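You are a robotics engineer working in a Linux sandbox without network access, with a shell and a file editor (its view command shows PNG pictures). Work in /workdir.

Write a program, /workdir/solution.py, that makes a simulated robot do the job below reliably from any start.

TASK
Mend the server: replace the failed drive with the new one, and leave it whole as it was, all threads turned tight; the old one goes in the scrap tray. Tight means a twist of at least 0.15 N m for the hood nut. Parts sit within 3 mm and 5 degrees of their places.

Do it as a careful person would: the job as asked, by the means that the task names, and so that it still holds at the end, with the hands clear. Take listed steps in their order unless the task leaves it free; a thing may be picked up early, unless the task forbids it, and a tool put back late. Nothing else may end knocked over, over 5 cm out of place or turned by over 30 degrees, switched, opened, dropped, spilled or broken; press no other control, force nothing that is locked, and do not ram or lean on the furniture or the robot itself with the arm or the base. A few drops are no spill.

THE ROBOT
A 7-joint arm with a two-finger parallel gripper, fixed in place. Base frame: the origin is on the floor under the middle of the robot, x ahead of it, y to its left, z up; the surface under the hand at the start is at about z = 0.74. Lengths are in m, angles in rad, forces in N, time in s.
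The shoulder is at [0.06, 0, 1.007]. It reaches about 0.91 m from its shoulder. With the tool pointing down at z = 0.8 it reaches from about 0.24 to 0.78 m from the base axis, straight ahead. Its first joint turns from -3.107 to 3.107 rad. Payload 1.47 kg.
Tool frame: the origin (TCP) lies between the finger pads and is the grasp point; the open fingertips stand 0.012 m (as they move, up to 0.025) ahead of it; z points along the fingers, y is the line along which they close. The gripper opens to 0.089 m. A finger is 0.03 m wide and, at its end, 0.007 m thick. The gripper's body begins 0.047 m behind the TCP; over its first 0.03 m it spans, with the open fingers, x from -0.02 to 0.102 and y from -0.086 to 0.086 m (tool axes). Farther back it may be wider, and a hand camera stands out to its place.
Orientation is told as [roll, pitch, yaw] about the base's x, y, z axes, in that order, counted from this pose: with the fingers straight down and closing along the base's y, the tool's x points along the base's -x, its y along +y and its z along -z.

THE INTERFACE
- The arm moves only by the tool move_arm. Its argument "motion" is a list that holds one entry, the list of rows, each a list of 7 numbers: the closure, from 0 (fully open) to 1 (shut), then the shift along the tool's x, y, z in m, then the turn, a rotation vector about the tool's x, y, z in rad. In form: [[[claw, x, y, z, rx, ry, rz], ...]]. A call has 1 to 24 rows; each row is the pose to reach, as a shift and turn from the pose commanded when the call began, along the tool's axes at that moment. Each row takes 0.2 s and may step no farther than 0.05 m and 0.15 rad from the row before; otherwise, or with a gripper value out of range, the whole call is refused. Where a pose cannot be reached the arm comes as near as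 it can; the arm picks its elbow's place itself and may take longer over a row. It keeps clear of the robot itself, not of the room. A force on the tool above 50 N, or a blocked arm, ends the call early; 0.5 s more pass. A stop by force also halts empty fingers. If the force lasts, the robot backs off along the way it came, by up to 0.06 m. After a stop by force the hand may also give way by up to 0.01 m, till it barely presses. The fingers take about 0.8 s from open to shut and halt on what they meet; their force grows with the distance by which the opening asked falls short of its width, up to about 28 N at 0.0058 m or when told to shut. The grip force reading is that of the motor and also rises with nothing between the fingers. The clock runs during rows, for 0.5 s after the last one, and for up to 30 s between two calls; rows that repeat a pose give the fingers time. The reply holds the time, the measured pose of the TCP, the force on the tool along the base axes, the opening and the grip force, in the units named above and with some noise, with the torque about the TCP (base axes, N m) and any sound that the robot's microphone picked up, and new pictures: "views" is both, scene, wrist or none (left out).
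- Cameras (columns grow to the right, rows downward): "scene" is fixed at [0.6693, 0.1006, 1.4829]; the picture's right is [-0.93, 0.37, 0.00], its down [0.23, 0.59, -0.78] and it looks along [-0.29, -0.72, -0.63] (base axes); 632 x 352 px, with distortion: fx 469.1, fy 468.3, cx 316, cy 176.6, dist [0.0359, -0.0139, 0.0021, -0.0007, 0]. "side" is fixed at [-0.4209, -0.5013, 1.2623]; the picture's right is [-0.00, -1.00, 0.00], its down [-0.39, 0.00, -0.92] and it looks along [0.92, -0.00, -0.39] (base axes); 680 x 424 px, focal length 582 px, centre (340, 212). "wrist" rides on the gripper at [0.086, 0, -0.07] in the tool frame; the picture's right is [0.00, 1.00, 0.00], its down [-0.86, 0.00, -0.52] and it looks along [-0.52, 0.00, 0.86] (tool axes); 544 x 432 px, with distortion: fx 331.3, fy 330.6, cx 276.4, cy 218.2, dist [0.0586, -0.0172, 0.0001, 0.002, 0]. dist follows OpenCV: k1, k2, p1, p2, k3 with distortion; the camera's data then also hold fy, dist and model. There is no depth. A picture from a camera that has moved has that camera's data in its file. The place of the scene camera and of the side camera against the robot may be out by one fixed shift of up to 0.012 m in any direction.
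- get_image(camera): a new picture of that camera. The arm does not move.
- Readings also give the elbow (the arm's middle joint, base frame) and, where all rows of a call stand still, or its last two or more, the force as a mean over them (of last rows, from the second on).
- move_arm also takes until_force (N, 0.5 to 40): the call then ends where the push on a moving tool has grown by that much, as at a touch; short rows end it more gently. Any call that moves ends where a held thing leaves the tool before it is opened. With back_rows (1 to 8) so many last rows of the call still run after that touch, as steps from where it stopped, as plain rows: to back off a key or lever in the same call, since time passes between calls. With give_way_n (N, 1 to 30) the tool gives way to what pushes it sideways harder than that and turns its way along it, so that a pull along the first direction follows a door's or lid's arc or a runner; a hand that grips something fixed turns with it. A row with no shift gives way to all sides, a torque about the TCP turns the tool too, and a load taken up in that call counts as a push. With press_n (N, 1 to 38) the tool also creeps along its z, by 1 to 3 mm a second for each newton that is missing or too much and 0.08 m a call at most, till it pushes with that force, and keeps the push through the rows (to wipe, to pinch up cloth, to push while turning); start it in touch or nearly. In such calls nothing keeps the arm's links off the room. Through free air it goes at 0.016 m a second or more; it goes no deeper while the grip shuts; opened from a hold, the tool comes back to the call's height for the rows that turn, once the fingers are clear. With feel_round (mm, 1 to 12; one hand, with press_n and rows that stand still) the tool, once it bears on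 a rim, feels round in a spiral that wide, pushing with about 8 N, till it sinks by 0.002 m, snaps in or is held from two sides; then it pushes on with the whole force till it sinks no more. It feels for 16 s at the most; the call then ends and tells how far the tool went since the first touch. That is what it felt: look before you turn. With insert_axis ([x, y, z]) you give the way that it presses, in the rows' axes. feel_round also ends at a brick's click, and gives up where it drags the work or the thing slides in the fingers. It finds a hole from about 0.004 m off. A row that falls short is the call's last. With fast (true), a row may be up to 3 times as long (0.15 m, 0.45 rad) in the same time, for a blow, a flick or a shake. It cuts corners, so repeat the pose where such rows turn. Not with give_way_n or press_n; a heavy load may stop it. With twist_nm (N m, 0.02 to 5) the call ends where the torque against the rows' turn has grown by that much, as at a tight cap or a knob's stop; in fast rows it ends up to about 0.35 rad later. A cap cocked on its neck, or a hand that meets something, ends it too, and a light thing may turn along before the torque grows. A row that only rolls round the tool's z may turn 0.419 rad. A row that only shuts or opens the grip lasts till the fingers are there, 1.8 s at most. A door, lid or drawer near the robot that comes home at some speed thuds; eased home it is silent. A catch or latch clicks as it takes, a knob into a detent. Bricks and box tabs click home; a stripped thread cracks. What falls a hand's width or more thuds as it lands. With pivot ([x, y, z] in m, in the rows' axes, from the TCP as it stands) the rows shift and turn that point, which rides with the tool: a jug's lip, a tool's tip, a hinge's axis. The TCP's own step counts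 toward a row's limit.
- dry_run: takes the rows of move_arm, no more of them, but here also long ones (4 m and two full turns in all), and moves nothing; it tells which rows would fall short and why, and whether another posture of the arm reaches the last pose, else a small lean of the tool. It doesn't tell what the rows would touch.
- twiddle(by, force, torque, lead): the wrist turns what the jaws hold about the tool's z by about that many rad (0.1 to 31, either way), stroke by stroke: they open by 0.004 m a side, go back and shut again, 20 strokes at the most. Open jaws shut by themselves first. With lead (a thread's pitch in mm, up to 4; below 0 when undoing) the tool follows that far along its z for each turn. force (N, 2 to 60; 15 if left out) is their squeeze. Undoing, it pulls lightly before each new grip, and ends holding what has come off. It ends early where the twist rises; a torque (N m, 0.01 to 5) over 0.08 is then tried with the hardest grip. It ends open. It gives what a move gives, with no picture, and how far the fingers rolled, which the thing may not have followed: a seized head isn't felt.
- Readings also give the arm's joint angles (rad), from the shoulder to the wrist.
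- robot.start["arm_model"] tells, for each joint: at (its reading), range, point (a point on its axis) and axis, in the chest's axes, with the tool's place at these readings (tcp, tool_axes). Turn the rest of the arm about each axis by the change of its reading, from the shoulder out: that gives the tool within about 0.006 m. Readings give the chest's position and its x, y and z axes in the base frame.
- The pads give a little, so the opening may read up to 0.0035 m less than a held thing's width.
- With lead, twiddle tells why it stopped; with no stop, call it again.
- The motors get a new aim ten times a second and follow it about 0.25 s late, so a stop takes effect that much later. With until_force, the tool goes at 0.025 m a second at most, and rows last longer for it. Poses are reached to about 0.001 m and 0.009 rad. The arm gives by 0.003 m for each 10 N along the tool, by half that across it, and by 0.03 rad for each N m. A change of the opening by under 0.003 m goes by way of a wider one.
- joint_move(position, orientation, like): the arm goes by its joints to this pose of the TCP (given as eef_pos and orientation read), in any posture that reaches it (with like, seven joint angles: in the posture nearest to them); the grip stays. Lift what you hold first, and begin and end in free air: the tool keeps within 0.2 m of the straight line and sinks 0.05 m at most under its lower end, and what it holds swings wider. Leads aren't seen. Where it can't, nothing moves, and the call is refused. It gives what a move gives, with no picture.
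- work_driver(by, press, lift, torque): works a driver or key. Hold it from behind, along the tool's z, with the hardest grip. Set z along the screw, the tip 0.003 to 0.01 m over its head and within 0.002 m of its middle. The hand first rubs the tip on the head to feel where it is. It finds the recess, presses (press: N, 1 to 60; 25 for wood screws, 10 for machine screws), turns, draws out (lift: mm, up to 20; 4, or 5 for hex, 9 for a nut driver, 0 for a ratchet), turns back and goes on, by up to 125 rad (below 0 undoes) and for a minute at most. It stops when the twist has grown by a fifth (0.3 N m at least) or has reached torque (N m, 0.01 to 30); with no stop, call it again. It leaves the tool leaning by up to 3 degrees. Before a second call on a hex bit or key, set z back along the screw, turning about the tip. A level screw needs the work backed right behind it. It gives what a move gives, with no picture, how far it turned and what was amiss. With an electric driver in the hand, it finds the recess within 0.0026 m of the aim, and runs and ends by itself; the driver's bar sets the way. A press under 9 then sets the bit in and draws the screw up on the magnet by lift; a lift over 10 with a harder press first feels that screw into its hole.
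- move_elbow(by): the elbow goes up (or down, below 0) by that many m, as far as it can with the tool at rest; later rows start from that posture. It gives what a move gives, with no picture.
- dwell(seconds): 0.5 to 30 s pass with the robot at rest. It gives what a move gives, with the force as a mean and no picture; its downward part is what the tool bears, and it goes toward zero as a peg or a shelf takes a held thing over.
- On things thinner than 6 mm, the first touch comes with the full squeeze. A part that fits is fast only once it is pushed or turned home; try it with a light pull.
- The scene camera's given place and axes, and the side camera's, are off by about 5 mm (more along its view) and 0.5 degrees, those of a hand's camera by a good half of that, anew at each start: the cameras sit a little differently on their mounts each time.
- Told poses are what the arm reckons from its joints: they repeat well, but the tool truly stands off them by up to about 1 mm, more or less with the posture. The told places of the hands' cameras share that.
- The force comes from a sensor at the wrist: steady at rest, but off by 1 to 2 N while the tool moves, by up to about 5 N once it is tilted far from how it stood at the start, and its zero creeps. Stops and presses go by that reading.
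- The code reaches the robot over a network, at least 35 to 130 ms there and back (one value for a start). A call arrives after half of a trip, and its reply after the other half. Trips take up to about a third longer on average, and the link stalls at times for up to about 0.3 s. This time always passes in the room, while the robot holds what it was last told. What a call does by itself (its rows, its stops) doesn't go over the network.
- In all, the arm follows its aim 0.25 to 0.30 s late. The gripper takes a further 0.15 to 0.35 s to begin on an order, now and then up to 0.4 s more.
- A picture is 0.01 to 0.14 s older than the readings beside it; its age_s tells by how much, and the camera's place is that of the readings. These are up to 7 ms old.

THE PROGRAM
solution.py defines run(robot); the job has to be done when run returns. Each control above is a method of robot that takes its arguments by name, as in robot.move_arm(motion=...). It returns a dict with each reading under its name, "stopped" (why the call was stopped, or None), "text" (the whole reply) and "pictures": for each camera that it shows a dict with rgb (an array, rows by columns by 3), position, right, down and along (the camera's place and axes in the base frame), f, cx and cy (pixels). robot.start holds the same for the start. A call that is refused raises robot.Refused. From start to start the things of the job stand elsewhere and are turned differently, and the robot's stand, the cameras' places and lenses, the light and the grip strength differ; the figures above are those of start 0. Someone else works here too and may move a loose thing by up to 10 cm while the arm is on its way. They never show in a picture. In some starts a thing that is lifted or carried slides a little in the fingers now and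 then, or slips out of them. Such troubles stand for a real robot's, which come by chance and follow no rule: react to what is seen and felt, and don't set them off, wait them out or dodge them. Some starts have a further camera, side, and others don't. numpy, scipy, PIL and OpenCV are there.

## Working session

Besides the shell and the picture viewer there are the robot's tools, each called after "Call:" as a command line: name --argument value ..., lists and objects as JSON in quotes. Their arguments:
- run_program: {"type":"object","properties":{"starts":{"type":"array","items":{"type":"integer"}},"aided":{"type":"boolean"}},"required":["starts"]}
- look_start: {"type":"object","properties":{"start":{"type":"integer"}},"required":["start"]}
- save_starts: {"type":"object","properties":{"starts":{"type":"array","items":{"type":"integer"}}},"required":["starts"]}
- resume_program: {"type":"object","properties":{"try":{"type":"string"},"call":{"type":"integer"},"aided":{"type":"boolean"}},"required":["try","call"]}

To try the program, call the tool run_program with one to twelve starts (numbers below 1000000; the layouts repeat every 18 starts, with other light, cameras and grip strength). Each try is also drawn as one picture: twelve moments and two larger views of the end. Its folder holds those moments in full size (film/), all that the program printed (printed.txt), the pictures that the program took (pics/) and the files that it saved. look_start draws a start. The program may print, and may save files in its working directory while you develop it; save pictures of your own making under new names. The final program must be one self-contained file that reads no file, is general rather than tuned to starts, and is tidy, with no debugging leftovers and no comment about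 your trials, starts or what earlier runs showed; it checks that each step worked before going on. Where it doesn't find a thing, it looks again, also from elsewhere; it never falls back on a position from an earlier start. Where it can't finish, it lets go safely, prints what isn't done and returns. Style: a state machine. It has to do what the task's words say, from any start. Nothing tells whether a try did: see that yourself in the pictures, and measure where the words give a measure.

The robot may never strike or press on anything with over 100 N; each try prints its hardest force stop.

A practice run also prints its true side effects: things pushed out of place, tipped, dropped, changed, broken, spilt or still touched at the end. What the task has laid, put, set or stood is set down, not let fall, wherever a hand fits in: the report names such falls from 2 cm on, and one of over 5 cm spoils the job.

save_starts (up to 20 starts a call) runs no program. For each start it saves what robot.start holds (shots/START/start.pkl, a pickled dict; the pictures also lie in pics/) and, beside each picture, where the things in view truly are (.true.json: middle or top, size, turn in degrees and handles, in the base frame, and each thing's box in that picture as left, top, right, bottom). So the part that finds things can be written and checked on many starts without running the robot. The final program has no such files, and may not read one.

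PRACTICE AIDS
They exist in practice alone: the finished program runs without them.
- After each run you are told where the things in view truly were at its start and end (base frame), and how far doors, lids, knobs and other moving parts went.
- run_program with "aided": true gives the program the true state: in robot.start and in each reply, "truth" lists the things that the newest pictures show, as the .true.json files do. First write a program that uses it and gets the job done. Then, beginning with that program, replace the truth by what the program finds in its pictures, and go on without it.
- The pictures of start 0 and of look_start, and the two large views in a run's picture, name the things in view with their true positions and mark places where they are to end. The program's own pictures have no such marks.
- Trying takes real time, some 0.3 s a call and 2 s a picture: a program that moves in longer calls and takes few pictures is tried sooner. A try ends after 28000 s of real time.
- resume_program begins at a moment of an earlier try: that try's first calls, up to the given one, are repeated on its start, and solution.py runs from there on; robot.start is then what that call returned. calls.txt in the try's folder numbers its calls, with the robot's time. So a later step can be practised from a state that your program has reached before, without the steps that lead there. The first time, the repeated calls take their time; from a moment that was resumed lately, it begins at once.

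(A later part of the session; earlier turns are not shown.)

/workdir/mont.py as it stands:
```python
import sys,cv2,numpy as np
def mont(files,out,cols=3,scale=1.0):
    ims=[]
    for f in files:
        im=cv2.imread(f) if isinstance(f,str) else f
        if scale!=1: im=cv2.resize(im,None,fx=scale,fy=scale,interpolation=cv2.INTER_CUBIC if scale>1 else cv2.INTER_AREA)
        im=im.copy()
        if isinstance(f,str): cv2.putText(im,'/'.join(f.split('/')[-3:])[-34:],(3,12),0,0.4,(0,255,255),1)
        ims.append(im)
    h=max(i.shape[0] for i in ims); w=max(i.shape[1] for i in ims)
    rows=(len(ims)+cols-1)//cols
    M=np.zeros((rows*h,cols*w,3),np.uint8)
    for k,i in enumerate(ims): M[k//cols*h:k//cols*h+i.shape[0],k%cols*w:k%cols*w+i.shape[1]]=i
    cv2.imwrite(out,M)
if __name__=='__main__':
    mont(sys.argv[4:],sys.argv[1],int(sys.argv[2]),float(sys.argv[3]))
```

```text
truly, at the end (base frame, m): server hood middle [0.442, -0.512, 0.879], turned -135.0 degrees; drive middle [0.443, -0.51, 0.822], turned -135.0 degrees; hood nut middle [0.399, -0.554, 0.899], turned -159.0 degrees; failed drive middle [0.19, -0.67, 0.76], turned 151.0 degrees; scrap tray top [0.187, -0.667, 0.752], turned -45.0 degrees; server middle [0.441, -0.512, 0.825], turned -135.0 degrees; brown work board middle [0.427, -0.498, 0.761], turned -135.0 degrees; scrap tray middle [0.187, -0.667, 0.762], turned -45.0 degrees; leaflet middle [0.714, -0.682, 0.873], turned -136.0 degrees
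hood [0.443, -0.512, 0.909] -135.0 0
hood 325.4 [0.4448, -0.5097, 0.9171] [0.009, 0.004, 0.787] F [-1.1, 0.4, -1.9] M [-0.07, -0.01, 0.0] w 0.014 27.8 stopped in row 9: the force on the tool changed by as much as was asked; the commanded pose now lies on the row's line, as far along as the tool got
   CH k5 server hood [0.442, -0.512, 0.879] -135.0 0
 327.1 [0.4457, -0.5095, 0.9171] [0.009, 0.004, 0.787] F [-0.39, 0.27, -0.32] M [-0.04, -0.03, 0.01] w 0.0356 0.0 
 328.8 [0.4437, -0.5095, 0.9764] [0.009, 0.004, 0.787] F [0.0, 0.2, 0.2] M [-0.03, -0.01, 0.01] w 0.0356 0.2 
 331.9 [0.4555, -0.3137, 0.9692] [-0.003, 0.004, 2.354] F [0.2, 0.3, 0.2] M [-0.03, 0.02, 0.0] w 0.0443 0.1 
 333.5 [0.4552, -0.3143, 0.8241] [-0.002, 0.004, 2.356] F [0.1, 0.4, 0.0] M [-0.07, -0.01, 0.0] w 0.0443 0.0 
 336.4 [0.4555, -0.3144, 0.7735] [-0.002, 0.004, 2.356] F [0.0, 0.5, 0.0] M [-0.06, 0.0, 0.02] w 0.0443 0.0 
grip nut 338.2 [0.4556, -0.3143, 0.7737] [-0.002, 0.004, 2.356] F [-0.04, 0.4, 0.08] M [-0.04, -0.01, 0.0] w 0.0251 27.5 
   CH m2 hood nut [0.456, -0.314, 0.757] -134.0 2
 339.9 [0.4546, -0.3141, 0.9743] [-0.002, 0.004, 2.356] F [0.3, 0.4, -0.4] M [-0.04, 0.03, 0.02] w 0.0251 28.1 
 342.6 [0.3988, -0.5542, 0.9698] [-0.002, 0.004, 2.356] F [-0.3, 0.2, 0.1] M [-0.03, -0.03, -0.01] w 0.0251 28.3 
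   CH m3 hood nut [0.399, -0.554, 0.953] -134.0 1
 343.7 [0.3988, -0.5538, 0.9393] [-0.002, 0.004, 2.354] F [0.1, 0.1, -0.9] M [0.0, 0.02, 0.01] w 0.0251 27.9 
   CH m4 hood nut [0.399, -0.554, 0.923] -134.0 1
nut on 346.6 [0.3988, -0.5545, 0.9218] [0.0, 0.003, 2.356] F [-0.1, -0.1, 0.5] M [-0.06, 0.06, 0.0] w 0.0251 28.1 stopped in row 11: the force on the tool changed by as much as was asked; the commanded pose now lies on the row's line, as far along as the tool got
   CH m5 hood nut [0.399, -0.554, 0.905] -134.0 0
tw 410.4 [0.3989, -0.5544, 0.9188] [-0.01, -0.011, -0.962] F [-0.15, 0.47, 0.06] M [-0.09, -0.04, 0.01] w 0.0381 0.0 fingers rolled: 19.024; strokes: 7
tw 471.3 [0.3986, -0.5541, 0.9172] [-0.005, 0.005, -0.969] F [-0.28, 0.46, 0.04] M [-0.04, -0.02, 0.01] w 0.0381 0.1 fingers rolled: 15.708; strokes: 6
tw 505.2 [0.3991, -0.5542, 0.9166] [0.007, 0.001, 1.675] F [-0.31, 0.43, -0.18] M [-0.04, -0.05, 0.01] w 0.0375 0.1 fingers rolled: 3.194; strokes: 4; stopped: the twist at the wrist rose to the torque asked for
 506.7 [0.3991, -0.554, 0.9665] [0.005, 0.002, 1.676] F [0.0, 0.3, -0.1] M [-0.02, 0.0, 0.0] w 0.0443 0.1 
   CH e hood nut [0.399, -0.554, 0.899] -159.0 0

start 5: the program ran to its end; ended at 517 s after 121 calls; force stops 0; side effects: none; picture: runs/009_start5/film.png
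truly, at the start (base frame, m): server hood middle [0.441, -0.512, 0.879], turned -135.0 degrees; drive middle [0.349, -0.661, 0.81], turned -135.0 degrees; hood nut middle [0.399, -0.554, 0.899], turned -135.0 degrees; scrap tray top [0.187, -0.668, 0.752], turned -45.0 degrees
truly, at the end (base frame, m): server hood middle [0.441, -0.512, 0.879], turned -135.0 degrees; drive middle [0.442, -0.511, 0.822], turned -135.0 degrees; hood nut middle [0.399, -0.554, 0.899], turned 7.0 degrees; failed drive middle [0.192, -0.671, 0.76], turned 152.0 degrees; scrap tray top [0.187, -0.668, 0.752], turned -45.0 degrees; server middle [0.441, -0.512, 0.825], turned -135.0 degrees; brown work board middle [0.427, -0.498, 0.761], turned -135.0 degrees; scrap tray middle [0.187, -0.668, 0.762], turned -45.0 degrees; leaflet middle [0.709, -0.684, 0.873], turned -125.0 degrees
[-0.1, -0.03, -0.01] w 0.014 28.0 
   CH k4 server hood [0.441, -0.512, 0.908] -135.0 0
hood 320.3 [0.4437, -0.5095, 0.917] [0.002, 0.002, 0.787] F [0.0, 0.4, -2.1] M [-0.06, -0.03, -0.01] w 0.014 27.8 stopped in row 9: the force on the tool changed by as much as was asked; the commanded pose now lies on the row's line, as far along as the tool got
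   CH k5 server hood [0.441, -0.512, 0.879] -135.0 0
 322.2 [0.4437, -0.5096, 0.917] [0.002, 0.002, 0.787] F [0.2, 0.75, -0.28] M [-0.1, 0.05, -0.01] w 0.0356 0.2 
 323.3 [0.4432, -0.509, 0.9772] [0.002, 0.002, 0.787] F [0.2, 0.4, 0.1] M [-0.06, 0.03, 0.0] w 0.0356 0.3 
 326.5 [0.4546, -0.3139, 0.9699] [-0.004, -0.002, 2.358] F [-0.1, 0.4, 0.0] M [-0.07, 0.0, 0.0] w 0.0445 0.1 
 328.8 [0.4554, -0.3127, 0.8258] [-0.004, 0.0, 2.358] F [-0.1, 0.3, -0.1] M [-0.05, 0.0, 0.0] w 0.0445 0.0 
 332.5 [0.4545, -0.3119, 0.7744] [-0.004, -0.002, 2.358] F [-0.1, 0.6, -0.1] M [-0.09, 0.0, 0.0] w 0.0445 0.0 
grip nut 334.1 [0.4543, -0.3122, 0.7745] [-0.004, -0.002, 2.358] F [0.15, 0.38, -0.17] M [-0.06, 0.01, -0.01] w 0.0252 28.0 
 335.8 [0.4541, -0.3129, 0.9746] [-0.004, -0.002, 2.358] F [0.2, 0.7, -0.6] M [-0.11, 0.02, 0.0] w 0.0252 27.5 
 338.6 [0.3981, -0.5542, 0.9697] [-0.004, 0.0, 2.358] F [-0.1, 0.5, -0.4] M [-0.09, -0.02, -0.01] w 0.0252 27.7 
   CH m3 hood nut [0.399, -0.555, 0.953] -133.0 0
 340.3 [0.3979, -0.5545, 0.9393] [-0.004, -0.002, 2.358] F [0.2, 0.6, -0.2] M [-0.09, 0.03, -0.01] w 0.0252 27.5 
   CH m4 hood nut [0.399, -0.555, 0.922] -133.0 0
nut on 342.6 [0.398, -0.5542, 0.9274] [-0.004, -0.002, 2.358] F [-0.4, 1.0, 0.2] M [-0.07, -0.01, -0.01] w 0.0252 28.5 stopped in row 8: the force on the tool changed by as much as was asked; the commanded pose now lies on the row's line, as far along as the tool got
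   CH m5 hood nut [0.399, -0.555, 0.91] -133.0 0
tw 407.3 [0.3991, -0.555, 0.9261] [-0.004, -0.012, -0.967] F [0.0, 0.63, 0.12] M [-0.09, 0.0, -0.01] w 0.0383 0.0 fingers rolled: 19.024; strokes: 7
tw 469.4 [0.3986, -0.5543, 0.9239] [-0.014, -0.014, -0.974] F [-0.12, 0.87, -0.23] M [-0.12, -0.02, 0.0] w 0.0383 0.1 fingers rolled: 15.708; strokes: 6
tw 515.4 [0.3985, -0.5541, 0.9228] [0.007, 0.025, 2.469] F [-0.36, 0.85, -0.07] M [-0.14, -0.05, 0.0] w 0.038 0.1 fingers rolled: 6.754; strokes: 5; stopped: the twist at the wrist rose to the torque asked for
 516.4 [0.398, -0.5545, 0.9726] [0.007, 0.025, 2.469] F [-0.2, 0.8, -0.6] M [-0.13, -0.02, 0.0] w 0.0448 0.1 
   CH e hood nut [0.399, -0.554, 0.899] 7.0 0

start 6: the program ran to its end; ended at 505 s after 121 calls; force stops 0; side effects: none; picture: runs/009_start6/film.png
truly, at the start (base frame, m): server hood middle [0.477, -0.477, 0.879], turned -135.0 degrees; drive middle [0.385, -0.625, 0.81], turned -135.0 degrees; hood nut middle [0.434, -0.519, 0.899], turned -135.0 degrees; scrap tray top [0.222, -0.632, 0.752], turned -45.0 degrees; server middle [0.476, -0.477, 0.825], turned -135.0 degrees; brown work board middle [0.462, -0.463, 0.761], turned -135.0 degrees
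truly, at the end (base frame, m): server hood middle [0.476, -0.477, 0.879], turned -135.0 degrees; drive middle [0.478, -0.475, 0.822], turned -135.0 degrees; hood nut middle [0.434, -0.519, 0.899], turned -164.0 degrees; failed drive middle [0.223, -0.634, 0.76], turned 145.0 degrees; scrap tray top [0.222, -0.632, 0.752], turned -45.0 degrees; server middle [0.476, -0.477, 0.825], turned -135.0 degrees; brown work board middle [0.462, -0.463, 0.761], turned -135.0 degrees; scrap tray middle [0.222, -0.632, 0.762], turned -45.0 degrees; leaflet middle [0.747, -0.698, 0.873], turned -137.0 degrees
k4 server hood [0.477, -0.477, 0.909] -135.0 0
hood 321.8 [0.4786, -0.4746, 0.9157] [0.003, 0.003, 0.782] F [-0.3, 0.0, -1.5] M [-0.04, -0.04, -0.01] w 0.014 27.6 stopped in row 9: the force on the tool changed by as much as was asked; the commanded pose now lies on the row's line, as far along as the tool got
   CH k5 server hood [0.477, -0.477, 0.879] -135.0 0
 323.5 [0.4785, -0.4747, 0.9156] [0.003, 0.003, 0.782] F [-0.27, -0.19, -0.08] M [0.03, -0.03, -0.01] w 0.0357 0.1 
 324.5 [0.4787, -0.4745, 0.9771] [0.003, 0.005, 0.782] F [-0.4, -0.3, 0.0] M [0.04, -0.06, 0.0] w 0.0357 0.0 
 327.5 [0.4903, -0.2794, 0.9692] [0.002, 0.002, 2.356] F [-0.1, -0.2, 0.3] M [0.0, -0.02, 0.0] w 0.0444 0.1 
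 329.0 [0.4888, -0.2787, 0.8243] [0.002, 0.0, 2.354] F [0.0, -0.5, 0.4] M [0.05, 0.01, 0.0] w 0.0444 0.0 
 331.9 [0.4897, -0.2786, 0.7745] [0.002, 0.002, 2.354] F [-0.2, -0.2, 0.4] M [0.01, -0.02, 0.0] w 0.0444 0.1 
grip nut 333.7 [0.4899, -0.2785, 0.7744] [0.002, 0.002, 2.354] F [-0.4, -0.18, 1.54] M [0.01, -0.03, 0.0] w 0.0252 27.7 
   CH m2 hood nut [0.49, -0.279, 0.757] -134.0 1
 335.4 [0.49, -0.2778, 0.974] [0.002, -0.001, 2.356] F [-0.2, -0.1, -0.1] M [0.01, -0.03, 0.0] w 0.0252 28.1 
 337.5 [0.4332, -0.52, 0.9697] [0.002, -0.001, 2.356] F [-0.4, -0.3, 0.0] M [0.02, -0.05, -0.02] w 0.0252 27.6 
   CH m3 hood nut [0.433, -0.52, 0.952] -134.0 1
 338.4 [0.4337, -0.5199, 0.9415] [0.002, 0.0, 2.356] F [-0.4, -0.3, 0.6] M [0.01, -0.05, 0.0] w 0.0252 28.1 
   CH m4 hood nut [0.433, -0.52, 0.923] -134.0 1
nut on 341.1 [0.434, -0.519, 0.9222] [0.0, -0.001, 2.356] F [0.5, -0.2, 0.5] M [0.06, -0.06, 0.01] w 0.0252 27.7 stopped in row 10: the force on the tool changed by as much as was asked; the commanded pose now lies on the row's line, as far along as the tool got
   CH m5 hood nut [0.434, -0.519, 0.905] -134.0 0
tw 406.6 [0.434, -0.5193, 0.9193] [0.012, -0.003, -0.976] F [-0.26, -0.25, 0.44] M [0.01, -0.02, 0.0] w 0.0381 0.1 fingers rolled: 19.024; strokes: 7
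tw 468.3 [0.4339, -0.5186, 0.9167] [0.0, -0.012, -0.798] F [-0.39, -0.04, 0.38] M [0.01, -0.04, 0.0] w 0.0381 0.1 fingers rolled: 15.533; strokes: 6
tw 503.2 [0.4341, -0.5188, 0.9163] [0.002, 0.016, 2.642] F [-0.23, -0.31, 0.38] M [0.03, -0.04, -0.01] w 0.0385 0.1 fingers rolled: 3.578; strokes: 4; stopped: the twist at the wrist rose to the torque asked for
 504.5 [0.4336, -0.5191, 0.9674] [0.002, 0.018, 2.642] F [-0.3, -0.3, 0.9] M [0.03, -0.04, -0.01] w 0.0444 0.0 
   CH e hood nut [0.434, -0.519, 0.899] -164.0 0

start 7: the program ran to its end; ended at 318 s after 96 calls; force stops 0; side effects: none; picture: runs/009_start7/film.png
truly, at the start (base frame, m): server hood middle [0.441, -0.371, 0.879], turned -135.0 degrees; drive middle [0.349, -0.519, 0.81], turned -135.0 degrees; hood nut middle [0.399, -0.413, 0.899], turned -135.0 degrees; scrap tray top [0.187, -0.526, 0.752], turned -45.0 degrees
truly, at the end (base frame, m): server hood middle [0.589, -0.195, 0.779], turned -135.0 degrees; drive middle [0.484, -0.328, 0.822], turned -135.0 degrees; drive middle [0.463, -0.349, 0.822], turned -135.0 degrees; drive middle [0.443, -0.369, 0.822], turned -135.0 degrees; drive middle [0.422, -0.39, 0.822], turned -135.0 degrees; hood nut middle [0.454, -0.172, 0.757], turned -134.0 degrees; failed drive middle [0.189, -0.528, 0.76], turned 152.0 degrees; scrap tray top [0.187, -0.526, 0.752], turned -45.0 degrees; server middle [0.441, -0.37, 0.825], turned -135.0 degrees; brown work board middle [0.427, -0.356, 0.761], turned -135.0 degrees; leaflet middle [0.744, -0.539, 0.873], turned -139.0 degrees
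2.356] F [-0.1, 0.2, -0.1] M [-0.03, -0.01, 0.0] w 0.0176 0.1 
 307.3 [0.5906, -0.1938, 0.979] [0.003, 0.003, 0.782] F [-0.1, 0.2, 0.2] M [-0.02, -0.01, 0.01] w 0.0356 0.1 
 308.9 [0.589, -0.1927, 0.8956] [0.003, 0.002, 0.785] F [0.4, 0.3, 0.3] M [-0.04, 0.06, 0.01] w 0.0356 0.1 
 310.1 [0.5894, -0.1942, 0.8361] [0.003, 0.004, 0.785] F [0.2, 0.0, 0.6] M [-0.02, 0.03, 0.0] w 0.0356 0.1 
 311.7 [0.5893, -0.1934, 0.8163] [0.003, 0.004, 0.785] F [0.0, 0.6, 0.3] M [-0.09, 0.01, 0.02] w 0.0356 0.0 
grip hood 313.6 [0.5892, -0.1933, 0.8162] [0.003, 0.002, 0.785] F [-0.12, 0.53, 0.44] M [0.01, -0.01, 0.01] w 0.0141 28.1 
 315.5 [0.59, -0.1928, 0.9863] [-0.002, 0.0, 0.785] F [0.2, 0.2, 0.2] M [-0.02, 0.04, 0.01] w 0.0 23.0 stopped in row 5: the held thing left the tool; the commanded pose is now the measured one
   CH k2 server hood [0.589, -0.195, 0.779] -135.0 0
LOST hood
{'drives': [{'name': 'drive', 'centre': [0.484, -0.328, 0.822], 'size': [0.017, 0.076, 0.124], 'yaw': -135.0, 'tilt': 0, 'foot_top_z': [0.76, 0.884]}, {'name': 'drive', 'centre': [0.463, -0.349, 0.822], 'size': [0.017, 0.076, 0.124], 'yaw': -135.0, 'tilt': 0, 'foot_top_z': [0.76, 0.884]}, {'name': 'drive', 'centre': [0.443, -0.369, 0.822], 'size': [0.017, 0.076, 0.124], 'yaw': -135.0, 'tilt': 0, 'foot_top_z': [0.76, 0.884]}, {'name': 'drive', 'centre': [0.422, -0.39, 0.822], 'size': [0.017, 0.076, 0.124], 'yaw': -135.0, 'tilt': 0, 'foot_top_z': [0.76, 0.884]}], 'server hood': {'name': 'server hood', 'centre': [0.589, -0.195, 0.779], 'size': [0.164, 0.104, 0.062], 'yaw': -135.0, 'tilt': 0, 'foot_top_z': [0.748, 0.81]}, 'hood nut': {'name': 'hood nut', 'centre': [0.454, -0.172, 0.757], 'size': [0.025, 0.025, 0.018], 'yaw': -134.0, 'tilt': 0, 'foot_top_z': [0.748, 0.766]}, 'scrap tray': {'name': 'scrap tray', 'top':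 [0.187, -0.526, 0.752], 'size': [0.148, 0.108], 'yaw': -45.0}, 'server': {'name': 'server', 'centre': [0.441, -0.37, 0.825], 'size': [0.164, 0.104, 0.155], 'yaw': -135.0, 'tilt': 0, 'foot_top_z': [0.748, 0.903]}, 'brown work board': {'name': 'brown work board', 'centre': [0.427, -0.356, 0.761], 'size': [0.84, 0.356, 0.042], 'yaw': -135.0, 'tilt': 0, 'foot_top_z': [0.74, 0.782]}, 'leaflet': {'name': 'leaflet', 'centre': [0.744, -0.539, 0.873], 'size': [0.42, 0.193, 0.265], 'yaw': -139.0, 'tilt': 0, 'foot_top_z': [0.74, 1.005]}, 'failed drive': {'name': 'failed drive', 'centre': [0.189, -0.528, 0.76], 'size': [0.017, 0.076, 0.124], 'yaw': 152.0, 'tilt': 90, 'foot_top_z': [0.752, 0.769]}}

start 8: the program ran to its end; ended at 314 s after 96 calls; force stops 0; side effects: none; picture: runs/009_start8/film.png
truly, at the start (base frame, m): server hood middle [0.441, -0.441, 0.879], turned -135.0 degrees; drive middle [0.349, -0.59, 0.81], turned -135.0 degrees; hood nut middle [0.399, -0.484, 0.899], turned -135.0 degrees; scrap tray top [0.318, -0.679, 0.752], turned 136.0 degrees; server middle [0.441, -0.441, 0.825], turned -135.0 degrees; brown work board middle [0.427, -0.427, 0.761], turned -135.0 degrees
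truly, at the end (base frame, m): server hood middle [0.652, -0.335, 0.779], turned -132.0 degrees; drive middle [0.484, -0.399, 0.822], turned -135.0 degrees; drive middle [0.463, -0.419, 0.822], turned -135.0 degrees; drive middle [0.443, -0.44, 0.822], turned -135.0 degrees; drive middle [0.422, -0.46, 0.822], turned -135.0 degrees; hood nut middle [0.455, -0.243, 0.757], turned -135.0 degrees; failed drive middle [0.321, -0.681, 0.76], turned 68.0 degrees; scrap tray top [0.318, -0.679, 0.752], turned 136.0 degrees; server middle [0.441, -0.441, 0.825], turned -135.0 degrees; brown work board middle [0.427, -0.427, 0.761], turned -135.0 degrees; leaflet middle [0.709, -0.633, 0.873], turned -126.0 degrees
0.01] w 0.0176 0.0 heard: pop, pop
 301.1 [0.4358, -0.4331, 0.9742] [0.004, 0.351, 2.358] F [0.2, 0.5, -0.3] M [-0.07, 0.02, -0.04] w 0.0176 0.1 
 304.2 [0.5903, -0.2636, 0.9799] [0.0, 0.002, 0.782] F [-0.6, 0.3, -0.5] M [-0.02, -0.08, 0.01] w 0.0356 0.1 
 305.6 [0.5884, -0.264, 0.897] [0.005, 0.0, 0.784] F [-0.6, 0.0, -0.4] M [0.02, -0.08, -0.01] w 0.0356 0.0 
 306.8 [0.5892, -0.2639, 0.837] [0.004, -0.002, 0.784] F [-0.3, 0.4, -0.4] M [-0.05, -0.06, 0.0] w 0.0356 0.0 
 308.4 [0.5891, -0.2638, 0.8167] [0.005, -0.002, 0.785] F [-0.5, -0.2, -0.6] M [0.04, -0.07, 0.0] w 0.0356 0.1 
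grip hood 310.2 [0.5891, -0.2637, 0.8167] [0.005, 0.0, 0.785] F [-0.27, -0.12, -0.46] M [0.03, -0.04, 0.0] w 0.0 22.9 
 311.9 [0.5892, -0.2636, 0.9878] [0.004, -0.002, 0.785] F [-0.1, -0.1, -0.6] M [0.03, -0.01, 0.0] w 0.0 22.3 
   CH k2 server hood [0.652, -0.335, 0.779] -132.0 0
LOST hood
{'drives': [{'name': 'drive', 'centre': [0.484, -0.399, 0.822], 'size': [0.017, 0.076, 0.124], 'yaw': -135.0, 'tilt': 0, 'foot_top_z': [0.76, 0.884]}, {'name': 'drive', 'centre': [0.463, -0.419, 0.822], 'size': [0.017, 0.076, 0.124], 'yaw': -135.0, 'tilt': 0, 'foot_top_z': [0.76, 0.884]}, {'name': 'drive', 'centre': [0.443, -0.44, 0.822], 'size': [0.017, 0.076, 0.124], 'yaw': -135.0, 'tilt': 0, 'foot_top_z': [0.76, 0.884]}, {'name': 'drive', 'centre': [0.422, -0.46, 0.822], 'size': [0.017, 0.076, 0.124], 'yaw': -135.0, 'tilt': 0, 'foot_top_z': [0.76, 0.884]}], 'server hood': {'name': 'server hood', 'centre': [0.652, -0.335, 0.779], 'size': [0.164, 0.104, 0.062], 'yaw': -132.0, 'tilt': 0, 'foot_top_z': [0.748, 0.81]}, 'hood nut': {'name': 'hood nut', 'centre': [0.455, -0.243, 0.757], 'size': [0.025, 0.025, 0.018], 'yaw': -135.0, 'tilt': 0, 'foot_top_z': [0.748, 0.766]}, 'scrap tray': {'name': 'scrap tray', 'top': [0.318, -0.679, 0.752], 'size': [0.148, 0.108], 'yaw': 136.0}, 'server': {'name': 'server', 'centre': [0.441, -0.441, 0.825], 'size': [0.164, 0.104, 0.155], 'yaw': -135.0, 'tilt': 0, 'foot_top_z': [0.748, 0.903]}, 'brown work board': {'name': 'brown work board', 'centre': [0.427, -0.427, 0.761], 'size': [0.84, 0.356, 0.042], 'yaw': -135.0, 'tilt': 0, 'foot_top_z': [0.74, 0.782]}, 'leaflet': {'name': 'leaflet', 'centre': [0.709, -0.633, 0.873], 'size': [0.42, 0.193, 0.265], 'yaw': -126.0, 'tilt': 0, 'foot_top_z': [0.74, 1.005]}, 'failed drive': {'name': 'failed drive', 'centre':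 [0.321, -0.681, 0.76], 'size': [0.017, 0.076, 0.124], 'yaw': 68.0, 'tilt': 90, 'foot_top_z': [0.752, 0.769]}}

start 9: the program ran to its end; ended at 505 s after 121 calls; force stops 0; side effects: none; picture: runs/009_start9/film.png
truly, at the start (base frame, m): server hood middle [0.477, -0.477, 0.879], turned -135.0 degrees; drive middle [0.385, -0.625, 0.81], turned -135.0 degrees; hood nut middle [0.434, -0.519, 0.899], turned -135.0 degrees; scrap tray top [0.222, -0.632, 0.752], turned -45.0 degrees
truly, at the end (base frame, m): server hood middle [0.476, -0.477, 0.879], turned -135.0 degrees; drive middle [0.478, -0.475, 0.822], turned -135.0 degrees; hood nut middle [0.434, -0.519, 0.899], turned -156.0 degrees; failed drive middle [0.224, -0.634, 0.76], turned 152.0 degrees; scrap tray top [0.222, -0.632, 0.752], turned -45.0 degrees; server middle [0.476, -0.477, 0.825], turned -135.0 degrees; brown work board middle [0.462, -0.463, 0.761], turned -135.0 degrees; scrap tray middle [0.222, -0.632, 0.762], turned -45.0 degrees; leaflet middle [0.758, -0.659, 0.873], turned -137.0 degrees
.478, -0.478, 0.909] -135.0 0
hood 325.7 [0.4806, -0.4754, 0.9319] [0.002, -0.002, 0.784] F [0.0, 0.0, -2.5] M [0.04, 0.01, -0.03] w 0.0139 28.1 stopped in row 6: the force on the tool changed by as much as was asked; the commanded pose now lies on the row's line, as far along as the tool got
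   CH k5 server hood [0.478, -0.478, 0.894] -135.0 0
 327.4 [0.4807, -0.4754, 0.9319] [0.002, -0.002, 0.784] F [0.18, 0.06, -0.78] M [0.01, 0.02, -0.02] w 0.0357 0.0 
 328.3 [0.4788, -0.4735, 0.9769] [0.002, -0.002, 0.784] F [0.5, -0.3, -0.7] M [0.04, 0.08, -0.03] w 0.0357 0.0 
   CH k6 server hood [0.476, -0.477, 0.879] -135.0 0
 331.4 [0.4908, -0.2782, 0.9697] [0.002, 0.003, 2.356] F [0.0, -0.7, -0.3] M [0.11, -0.01, -0.02] w 0.0445 0.1 
 332.9 [0.4901, -0.2794, 0.8251] [0.002, 0.004, 2.351] F [0.3, -0.5, 0.6] M [0.04, 0.03, -0.02] w 0.0445 0.0 
 335.7 [0.4901, -0.2788, 0.7739] [0.002, 0.004, 2.353] F [0.2, -0.4, -0.1] M [0.07, 0.03, -0.01] w 0.0445 0.1 
grip nut 337.3 [0.4902, -0.2789, 0.774] [0.002, 0.003, 2.36] F [0.32, -0.32, -0.08] M [0.06, 0.05, -0.01] w 0.0252 28.2 
 339.0 [0.4896, -0.2788, 0.9736] [0.004, 0.001, 2.36] F [0.3, 0.1, -1.1] M [0.01, 0.03, -0.01] w 0.0252 27.5 
 341.1 [0.4345, -0.5194, 0.9696] [0.002, 0.003, 2.36] F [0.1, -0.3, -0.2] M [0.04, 0.01, -0.02] w 0.0252 28.2 
   CH m3 hood nut [0.435, -0.519, 0.953] -136.0 0
 342.0 [0.4341, -0.5192, 0.9416] [0.002, 0.007, 2.36] F [0.2, -0.1, 0.7] M [0.01, 0.02, -0.02] w 0.0252 27.6 
   CH m4 hood nut [0.434, -0.519, 0.923] -136.0 0
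nut on 344.8 [0.4341, -0.5192, 0.9219] [0.002, 0.002, 2.36] F [0.0, -0.7, 0.0] M [0.08, -0.02, -0.01] w 0.0252 27.6 stopped in row 11: the force on the tool changed by as much as was asked; the commanded pose now lies on the row's line, as far along as the tool got
   CH m5 hood nut [0.434, -0.519, 0.905] -136.0 0
tw 408.2 [0.4339, -0.5193, 0.9198] [0.01, 0.005, -0.96] F [0.31, 0.01, 0.13] M [-0.01, 0.04, -0.02] w 0.0381 0.0 fingers rolled: 19.024; strokes: 7
tw 469.5 [0.4339, -0.5194, 0.9171] [0.005, -0.007, -0.969] F [0.07, -0.38, -0.19] M [0.08, 0.02, -0.02] w 0.0381 0.1 fingers rolled: 15.708; strokes: 6
tw 503.6 [0.4337, -0.519, 0.9166] [-0.009, 0.003, 1.765] F [0.44, -0.41, 0.07] M [0.08, 0.05, -0.01] w 0.0384 0.1 fingers rolled: 3.037; strokes: 4; stopped: the twist at the wrist rose to the torque asked for
 504.6 [0.4333, -0.5188, 0.9658] [-0.009, 0.003, 1.765] F [-0.1, -0.6, -0.7] M [0.08, -0.02, -0.02] w 0.0445 0.1 
   CH e hood nut [0.434, -0.519, 0.899] -156.0 0

start 10: the program ran to its end; ended at 323 s after 97 calls; force stops 0; side effects: none; picture: runs/009_start10/film.png
truly, at the start (base frame, m): server hood middle [0.477, -0.406, 0.879], turned -135.0 degrees; drive middle [0.385, -0.554, 0.81], turned -135.0 degrees; hood nut middle [0.434, -0.448, 0.899], turned -135.0 degrees; scrap tray top [0.222, -0.561, 0.752], turned -45.0 degrees
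truly, at the end (base frame, m): server hood middle [0.661, -0.308, 0.779], turned -137.0 degrees; drive middle [0.519, -0.364, 0.822], turned -135.0 degrees; drive middle [0.498, -0.384, 0.822], turned -135.0 degrees; drive middle [0.478, -0.405, 0.822], turned -135.0 degrees; drive middle [0.457, -0.425, 0.822], turned -135.0 degrees; hood nut middle [0.49, -0.208, 0.757], turned -134.0 degrees; failed drive middle [0.227, -0.565, 0.76], turned 150.0 degrees; scrap tray top [0.222, -0.562, 0.752], turned -45.0 degrees; server middle [0.476, -0.406, 0.825], turned -135.0 degrees; brown work board middle [0.462, -0.392, 0.761], turned -135.0 degrees
0.26, -0.13] M [0.03, 0.0, 0.01] w 0.0177 0.1 
 310.0 [0.4715, -0.3997, 0.9744] [-0.002, 0.354, 2.355] F [-0.2, -0.1, 0.0] M [0.03, 0.0, 0.01] w 0.0177 0.0 
 313.2 [0.6249, -0.2295, 0.9797] [0.002, 0.003, 0.787] F [0.0, -0.4, 0.2] M [0.05, 0.0, 0.01] w 0.0355 0.0 
 314.5 [0.6247, -0.2298, 0.8968] [0.002, 0.002, 0.79] F [0.2, -0.1, 0.1] M [0.02, 0.03, 0.0] w 0.0355 0.0 
 315.6 [0.6251, -0.2298, 0.8362] [0.002, 0.002, 0.79] F [0.3, -0.3, 0.0] M [0.05, 0.03, 0.01] w 0.0355 0.2 
 317.2 [0.6248, -0.2304, 0.8166] [0.0, 0.002, 0.788] F [0.0, -0.1, 0.1] M [0.02, 0.0, 0.01] w 0.0355 0.0 
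grip hood 319.1 [0.6248, -0.2302, 0.8165] [0.002, 0.002, 0.788] F [0.14, -0.14, 0.06] M [0.04, 0.04, 0.01] w 0.0 20.8 
 320.7 [0.625, -0.2297, 0.9863] [0.002, 0.002, 0.788] F [-0.4, -0.3, -0.4] M [0.05, -0.04, 0.01] w 0.0 21.4 
   CH k2 server hood [0.661, -0.308, 0.779] -137.0 0
LOST hood
{'drives': [{'name': 'drive', 'centre': [0.519, -0.364, 0.822], 'size': [0.017, 0.076, 0.124], 'yaw': -135.0, 'tilt': 0, 'foot_top_z': [0.76, 0.884]}, {'name': 'drive', 'centre': [0.498, -0.384, 0.822], 'size': [0.017, 0.076, 0.124], 'yaw': -135.0, 'tilt': 0, 'foot_top_z': [0.76, 0.884]}, {'name': 'drive', 'centre': [0.478, -0.405, 0.822], 'size': [0.017, 0.076, 0.124], 'yaw': -135.0, 'tilt': 0, 'foot_top_z': [0.76, 0.884]}, {'name': 'drive', 'centre': [0.457, -0.425, 0.822], 'size': [0.017, 0.076, 0.124], 'yaw': -135.0, 'tilt': 0, 'foot_top_z': [0.76, 0.884]}], 'server hood': {'name': 'server hood', 'centre': [0.661, -0.308, 0.779], 'size': [0.164, 0.104, 0.062], 'yaw': -137.0, 'tilt': 0, 'foot_top_z': [0.748, 0.81]}, 'hood nut': {'name': 'hood nut', 'centre': [0.49, -0.208, 0.757], 'size': [0.025, 0.025, 0.018], 'yaw': -134.0, 'tilt': 0, 'foot_top_z': [0.748, 0.766]}, 'scrap tray': {'name': 'scrap tray', 'top': [0.222, -0.562, 0.752], 'size': [0.148, 0.108], 'yaw': -45.0}, 'server': {'name': 'server', 'centre': [0.476, -0.406, 0.825], 'size': [0.164, 0.104, 0.155], 'yaw': -135.0, 'tilt': 0, 'foot_top_z': [0.748, 0.903]}, 'brown work board': {'name': 'brown work board', 'centre': [0.462, -0.392, 0.761], 'size': [0.84, 0.356, 0.042], 'yaw': -135.0, 'tilt': 0, 'foot_top_z': [0.74, 0.782]}, 'leaflet': {'name': 'leaflet', 'centre': [0.652, -0.716, 0.873], 'size': [0.42, 0.193, 0.265], 'yaw': -136.0, 'tilt': 0, 'foot_top_z': [0.74, 1.005]}, 'failed drive': {'name': 'failed drive', 'centre':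 [0.227, -0.565, 0.76], 'size': [0.017, 0.076, 0.124], 'yaw': 150.0, 'tilt': 90, 'foot_top_z': [0.752, 0.769]}}

start 11: the program ran to its end; ended at 373 s after 120 calls; force stops 0; side effects: server nut on the floor; picture: runs/009_start11/film.png
truly, at the start (base frame, m): server hood middle [0.512, -0.441, 0.879], turned -135.0 degrees; drive middle [0.42, -0.59, 0.81], turned -135.0 degrees; hood nut middle [0.469, -0.484, 0.899], turned -135.0 degrees; scrap tray top [0.257, -0.597, 0.752], turned -45.0 degrees; scrap tray middle [0.257, -0.597, 0.762], turned -45.0 degrees; server middle [0.512, -0.441, 0.825], turned -135.0 degrees; brown work board middle [0.498, -0.427, 0.761], turned -135.0 degrees
truly, at the end (base frame, m): server hood middle [0.512, -0.441, 0.879], turned -135.0 degrees; drive middle [0.513, -0.44, 0.822], turned -135.0 degrees; hood nut middle [0.264, -1.055, 0.013], turned -61.0 degrees; failed drive middle [0.26, -0.601, 0.76], turned 128.0 degrees; scrap tray top [0.257, -0.597, 0.752], turned -45.0 degrees; server middle [0.512, -0.441, 0.825], turned -135.0 degrees; brown work board middle [0.498, -0.427, 0.761], turned -135.0 degrees; scrap tray middle [0.257, -0.597, 0.762], turned -45.0 degrees; leaflet middle [0.704, -0.715, 0.873], turned -135.0 degrees
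er hood [0.656, -0.266, 0.948] -135.0 0
 323.5 [0.5152, -0.4385, 0.9856] [0.005, 0.0, 0.785] F [0.2, -0.4, -2.8] M [0.06, 0.04, 0.02] w 0.014 28.3 
   CH k3 server hood [0.512, -0.442, 0.948] -135.0 0
hood30 326.0 [0.5153, -0.4377, 0.9452] [0.004, 0.0, 0.785] F [0.4, -0.5, -2.5] M [0.08, 0.06, 0.02] w 0.014 28.3 
   CH k4 server hood [0.512, -0.441, 0.908] -135.0 0
hood 328.6 [0.5153, -0.4384, 0.9167] [0.004, 0.0, 0.785] F [0.2, -0.2, -1.6] M [0.06, 0.01, 0.02] w 0.014 27.7 stopped in row 9: the force on the tool changed by as much as was asked; the commanded pose now lies on the row's line, as far along as the tool got
   CH k5 server hood [0.512, -0.441, 0.879] -135.0 0
 330.5 [0.5154, -0.4375, 0.9166] [0.004, 0.0, 0.785] F [0.25, -0.38, -0.32] M [0.05, 0.06, 0.01] w 0.0356 0.0 
 331.6 [0.5143, -0.4376, 0.9767] [0.007, 0.0, 0.785] F [0.4, -0.3, -0.2] M [0.05, 0.06, 0.01] w 0.0356 0.0 
 334.7 [0.5261, -0.2419, 0.9705] [0.002, -0.002, 2.356] F [0.5, -0.3, -0.2] M [0.05, 0.08, 0.01] w 0.0444 0.1 
 337.0 [0.5252, -0.2401, 0.8257] [0.001, -0.002, 2.353] F [0.3, -0.3, -0.1] M [0.05, 0.05, 0.01] w 0.0444 0.0 
 339.9 [0.5245, -0.2402, 0.7753] [0.002, -0.003, 2.356] F [0.1, -0.3, 0.2] M [0.05, 0.03, 0.0] w 0.0444 0.0 
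grip nut 341.5 [0.5246, -0.24, 0.7753] [0.002, -0.002, 2.356] F [0.28, -0.35, 0.12] M [0.06, 0.06, 0.01] w 0.0252 27.6 
   CH m2 hood nut [0.526, -0.241, 0.757] -133.0 1
 343.1 [0.5249, -0.2406, 0.9747] [0.002, -0.003, 2.356] F [0.0, -0.1, -0.1] M [0.01, 0.01, 0.01] w 0.0252 28.0 
 345.3 [0.4695, -0.483, 0.9696] [0.002, -0.003, 2.356] F [0.2, -0.5, -0.3] M [0.07, 0.05, 0.01] w 0.0252 28.2 
   CH m3 hood nut [0.471, -0.484, 0.952] -134.0 1
 346.3 [0.4703, -0.4824, 0.9399] [0.002, -0.002, 2.356] F [0.4, -0.2, -0.2] M [0.03, 0.07, 0.01] w 0.0252 28.0 
   CH m4 hood nut [0.472, -0.483, 0.922] -133.0 1
nut on 348.4 [0.47, -0.4825, 0.9298] [0.003, -0.003, 2.356] F [-0.2, -0.2, 0.2] M [0.04, 0.1, 0.0] w 0.0252 27.8 stopped in row 8: the force on the tool changed by as much as was asked; the commanded pose now lies on the row's line, as far along as the tool got
   CH m5 hood nut [0.472, -0.484, 0.912] -133.0 1
tw 371.0 [0.4703, -0.4824, 0.9282] [0.0, -0.003, 2.185] F [0.16, -0.39, 1.21] M [0.05, 0.07, 0.0] w 0.0 22.9 heard: thud, thud; fingers rolled: 3.316; strokes: 2; stopped: the grip shut on nothing
 372.6 [0.4696, -0.4822, 0.9782] [0.0, 0.0, 2.184] F [0.3, -0.4, -0.1] M [0.06, 0.06, 0.01] w 0.0444 0.0 
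   CH e hood nut [0.264, -1.055, 0.013] -61.0 90

start 12: the program ran to its end; ended at 507 s after 121 calls; force stops 0; side effects: none; picture: runs/009_start12/film.png
truly, at the start (base frame, m): server hood middle [0.406, -0.477, 0.879], turned -135.0 degrees; drive middle [0.314, -0.625, 0.81], turned -135.0 degrees; hood nut middle [0.363, -0.519, 0.899], turned -135.0 degrees; scrap tray top [0.151, -0.632, 0.752], turned -45.0 degrees; scrap tray middle [0.151, -0.632, 0.762], turned -45.0 degrees
truly, at the end (base frame, m): server hood middle [0.406, -0.477, 0.879], turned -135.0 degrees; drive middle [0.407, -0.475, 0.822], turned -135.0 degrees; hood nut middle [0.363, -0.519, 0.899], turned -159.0 degrees; failed drive middle [0.154, -0.635, 0.76], turned 139.0 degrees; scrap tray top [0.151, -0.632, 0.752], turned -45.0 degrees; server middle [0.406, -0.477, 0.825], turned -135.0 degrees; brown work board middle [0.392, -0.463, 0.761], turned -135.0 degrees; scrap tray middle [0.151, -0.632, 0.762], turned -45.0 degrees; leaflet middle [0.654, -0.631, 0.873], turned -132.0 degrees
M [-0.06, -0.15, 0.01] w 0.014 27.6 
   CH k4 server hood [0.405, -0.476, 0.909] -135.0 0
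hood 325.2 [0.4087, -0.4732, 0.9168] [0.0, 0.0, 0.789] F [-1.1, 0.2, -2.7] M [-0.01, -0.18, 0.0] w 0.014 28.0 stopped in row 9: the force on the tool changed by as much as was asked; the commanded pose now lies on the row's line, as far along as the tool got
   CH k5 server hood [0.406, -0.477, 0.879] -135.0 0
 326.9 [0.4087, -0.4732, 0.9168] [-0.001, 0.0, 0.789] F [-0.85, 0.06, -0.48] M [-0.01, -0.11, 0.01] w 0.0356 0.0 
 328.1 [0.4089, -0.4745, 0.9776] [0.002, 0.0, 0.787] F [-0.4, 0.1, 0.1] M [-0.01, -0.07, 0.0] w 0.0356 0.0 
 331.2 [0.42, -0.2793, 0.9697] [0.0, 0.0, 2.36] F [-0.6, 0.5, -0.5] M [-0.05, -0.11, 0.01] w 0.0445 0.0 
 332.7 [0.4202, -0.2802, 0.8254] [-0.002, -0.004, 2.354] F [0.0, 0.2, -0.1] M [-0.04, -0.02, 0.01] w 0.0445 0.0 
 335.6 [0.4205, -0.2801, 0.775] [-0.002, -0.002, 2.356] F [-0.8, -0.4, 0.0] M [0.05, -0.13, 0.01] w 0.0445 0.2 
grip nut 337.4 [0.4206, -0.2798, 0.775] [-0.002, -0.002, 2.356] F [-0.62, -0.23, 0.07] M [0.04, -0.11, 0.0] w 0.0252 27.5 
 339.1 [0.4206, -0.2805, 0.9743] [-0.002, -0.002, 2.356] F [-0.5, 0.2, -0.3] M [-0.03, -0.1, 0.0] w 0.0252 28.2 
 341.1 [0.3643, -0.5195, 0.9699] [-0.003, -0.002, 2.36] F [-0.3, -0.6, -0.5] M [0.08, -0.06, -0.01] w 0.0252 27.1 
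   CH m3 hood nut [0.363, -0.52, 0.952] -133.0 0
 342.1 [0.3633, -0.5191, 0.9403] [0.0, -0.002, 2.355] F [-0.2, 0.3, -0.2] M [-0.05, -0.04, 0.0] w 0.0252 27.7 
   CH m4 hood nut [0.363, -0.519, 0.923] -133.0 0
nut on 344.9 [0.3633, -0.5192, 0.9227] [0.0, -0.002, 2.355] F [-0.4, -0.1, 0.6] M [-0.05, -0.11, 0.0] w 0.0252 27.6 stopped in row 11: the force on the tool changed by as much as was asked; the commanded pose now lies on the row's line, as far along as the tool got
   CH m5 hood nut [0.363, -0.519, 0.905] -133.0 0
tw 409.4 [0.3628, -0.5188, 0.9207] [0.009, -0.007, -1.147] F [-0.5, 0.16, -0.59] M [-0.01, -0.09, 0.01] w 0.0383 0.0 fingers rolled: 19.199; strokes: 7
tw 471.6 [0.3634, -0.5193, 0.9185] [-0.005, -0.007, -1.159] F [-0.57, 0.17, -0.28] M [-0.02, -0.07, 0.0] w 0.0383 0.2 fingers rolled: 15.708; strokes: 6
tw 505.1 [0.3628, -0.5181, 0.9182] [0.0, 0.016, 1.684] F [-0.43, 0.02, 0.15] M [0.03, -0.09, 0.0] w 0.0389 0.2 fingers rolled: 3.019; strokes: 4; stopped: the twist at the wrist rose to the torque asked for
 506.7 [0.3626, -0.518, 0.9687] [0.0, 0.016, 1.684] F [-1.0, -0.2, -0.3] M [0.05, -0.15, 0.0] w 0.0448 0.0 
   CH e hood nut [0.363, -0.519, 0.899] -159.0 0
```

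```bash
cd /workdir; for s in 0 1 2 3 5 6 7 8 9 10 11 12; do echo "== $s $(grep '^bay' runs/009_start$s/printed.txt | cut -c1-10)"; grep -E 'heard|reach|left the' runs/009_start$s/printed.txt | sed -E 's/ F .* w / w /; s/\] \[[^]]*\]/]/' | cut -c1-170; done; echo; grep -E 'CH' runs/009_start8/printed.txt | tail -12; grep -E '^(enter|down|push|open)' runs/009_start8/printed.txt | cut -c1-200
```

```text
== 0 bay -0.002
grip old 261.3 [0.4127, -0.4691, 0.8943] w 0.0399 27.8 heard: pop
 294.4 [0.4009, -0.4691, 1.0354] w 0.0 23.1 heard: pop; stopped in row 5: the held thing left the tool; the commanded pose is now the measured one
== 1 bay -0.001
 266.7 [0.4471, -0.5059, 0.9031] w 0.04 27.6 heard: pop
push 312.6 [0.4368, -0.5057, 0.9003] w 0.01 28.2 heard: snap; stopped in row 11: the force on the tool changed by as much as was asked; the commanded pose now lies on the
open 315.2 [0.4368, -0.5045, 0.899] w 0.0175 0.0 heard: pop
== 2 bay -0.001
 259.0 [0.306, -0.4343, 0.9026] w 0.04 27.7 heard: pop
push 298.7 [0.2945, -0.4332, 0.9011] w 0.01 27.6 heard: snap; stopped in row 6: the force on the tool changed by as much as was asked; the commanded pose now lies on the 
open 301.2 [0.2935, -0.4331, 0.9012] w 0.0176 0.1 heard: pop
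== 3 bay -0.002
 259.0 [0.4486, -0.5041, 0.9035] w 0.04 28.1 heard: pop
push 303.0 [0.436, -0.504, 0.8991] w 0.01 28.1 heard: snap; stopped in row 16: the force on the tool changed by as much as was asked; the commanded pose now lies on the r
== 5 bay -0.002
grip old 254.7 [0.4487, -0.5046, 0.8947] w 0.04 28.5 heard: pop
push 298.2 [0.4365, -0.5047, 0.8988] w 0.0101 27.6 heard: snap; stopped in row 12: the force on the tool changed by as much as was asked; the commanded pose now lies on t
open 300.1 [0.4365, -0.5047, 0.8988] w 0.0176 0.0 heard: pop, pop
== 6 bay -0.002
grip old 256.6 [0.4834, -0.4691, 0.894] w 0.0399 27.8 heard: pop
push 300.3 [0.4724, -0.47, 0.9003] w 0.0101 27.9 heard: snap; stopped in row 11: the force on the tool changed by as much as was asked; the commanded pose now lies on the
open 301.9 [0.4718, -0.4714, 0.9001] w 0.0175 0.1 heard: pop, pop
== 7 bay -0.002
 257.4 [0.4487, -0.3634, 0.904] w 0.04 27.9 heard: pop
down 298.6 [0.437, -0.3629, 0.9015] w 0.0099 28.1 heard: snap; stopped in row 15: the force on the tool changed by as much as was asked; the commanded pose now lies on th
 315.5 [0.59, -0.1928, 0.9863] w 0.0 23.0 stopped in row 5: the held thing left the tool; the commanded pose is now the measured one
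== 8 bay -0.002
 255.7 [0.4488, -0.4343, 0.9039] w 0.04 27.9 heard: pop
push 297.2 [0.4365, -0.4343, 0.8984] w 0.01 28.0 heard: snap; stopped in row 11: the force on the tool changed by as much as was asked; the commanded pose now lies on the
open 298.9 [0.4365, -0.4343, 0.8984] w 0.0176 0.0 heard: pop, pop
== 9 bay -0.002
 259.3 [0.4833, -0.4691, 0.9034] w 0.0401 27.6 heard: pop
push 302.7 [0.4719, -0.4695, 0.9011] w 0.0099 27.4 heard: snap; stopped in row 10: the force on the tool changed by as much as was asked; the commanded pose now lies on t
== 10 bay -0.001
 260.0 [0.4834, -0.3997, 0.9037] w 0.0399 25.7 heard: pop
push 306.1 [0.4716, -0.3979, 0.9017] w 0.01 25.7 heard: snap; stopped in row 9: the force on the tool changed by as much as was asked; the commanded pose now lies on the 
== 11 bay -0.001
 259.2 [0.5183, -0.4352, 0.9041] w 0.04 28.2 heard: pop
push 304.0 [0.5065, -0.4342, 0.8997] w 0.01 27.9 heard: snap
tw 371.0 [0.4703, -0.4824, 0.9282] w 0.0 22.9 heard: thud, thud; fingers rolled: 3.316; strokes: 2; stopped: the grip shut on nothing
== 12 bay -0.002
 258.0 [0.4119, -0.4693, 0.9034] w 0.04 28.0 heard: pop
push 303.4 [0.4013, -0.4695, 0.8999] w 0.0101 27.7 heard: snap; stopped in row 10: the force on the tool changed by as much as was asked; the commanded pose now lies on t

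   CH n2 hood nut [0.399, -0.483, 0.953] -135.0 1
   CH n3 hood nut [0.455, -0.243, 0.757] -135.0 1
   CH g0 hood nut [0.455, -0.243, 0.757] -135.0 0
   CH g2 server hood [0.44, -0.44, 0.952] -135.0 0
   CH g3 server hood [0.586, -0.266, 0.779] -135.0 0
   CH o3 failed drive [0.443, -0.44, 0.947] -135.0 0
   CH t1 failed drive [0.322, -0.683, 0.969] 136.0 77
   CH t2 failed drive [0.322, -0.682, 0.81] 135.0 78
   CH t3 failed drive [0.323, -0.682, 0.772] 135.0 79
   CH t4 failed drive [0.321, -0.681, 0.76] 64.0 90
   CH k2 server hood [0.652, -0.335, 0.779] -132.0 0
open 270.5 [0.2723, -0.6353, 0.7945] [-0.003, 0.84, 2.372] F [0.81, 0.95, -0.71] M [-0.14, 0.04, -0.17] w 0.0556 0.2 
enter 290.7 [0.4371, -0.4342, 0.9744] [0.005, 0.349, 2.36] F [0.7, -0.2, -2.4] M [-0.09, -0.05, -0.02] w 0.01 27.7 
down 294.4 [0.4366, -0.4338, 0.9005] [0.005, 0.353, 2.36] F [0.8, -1.2, -3.2] M [-0.25, -0.09, -0.09] w 0.01 28.1 
push 297.2 [0.4365, -0.4343, 0.8984] [0.004, 0.351, 2.358] F [-0.4, 0.3, -0.1] M [-0.06, -0.17, -0.07] w 0.01 28.0 heard: snap; stopped in row 11: the force on the tool changed by as much as was asked
open 298.9 [0.4365, -0.4343, 0.8984] [0.004, 0.351, 2.358] F [0.03, 0.19, -0.43] M [-0.03, -0.02, -0.01] w 0.0176 0.0 heard: pop, pop
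```

```bash
cd /workdir; python3 -c "
import cv2,pickle
from mont import mont
fs=[f'runs/009_start{s}/{n}.png' for s,n in [(8,'k0'),(8,'k1'),(8,'k2'),(7,'k2'),(0,'d3'),(0,'lost_w'),(0,'lost_s'),(11,'m5')]]
mont(fs,'tmp/m.png',4,0.75)"
```

```text
(no output)
```

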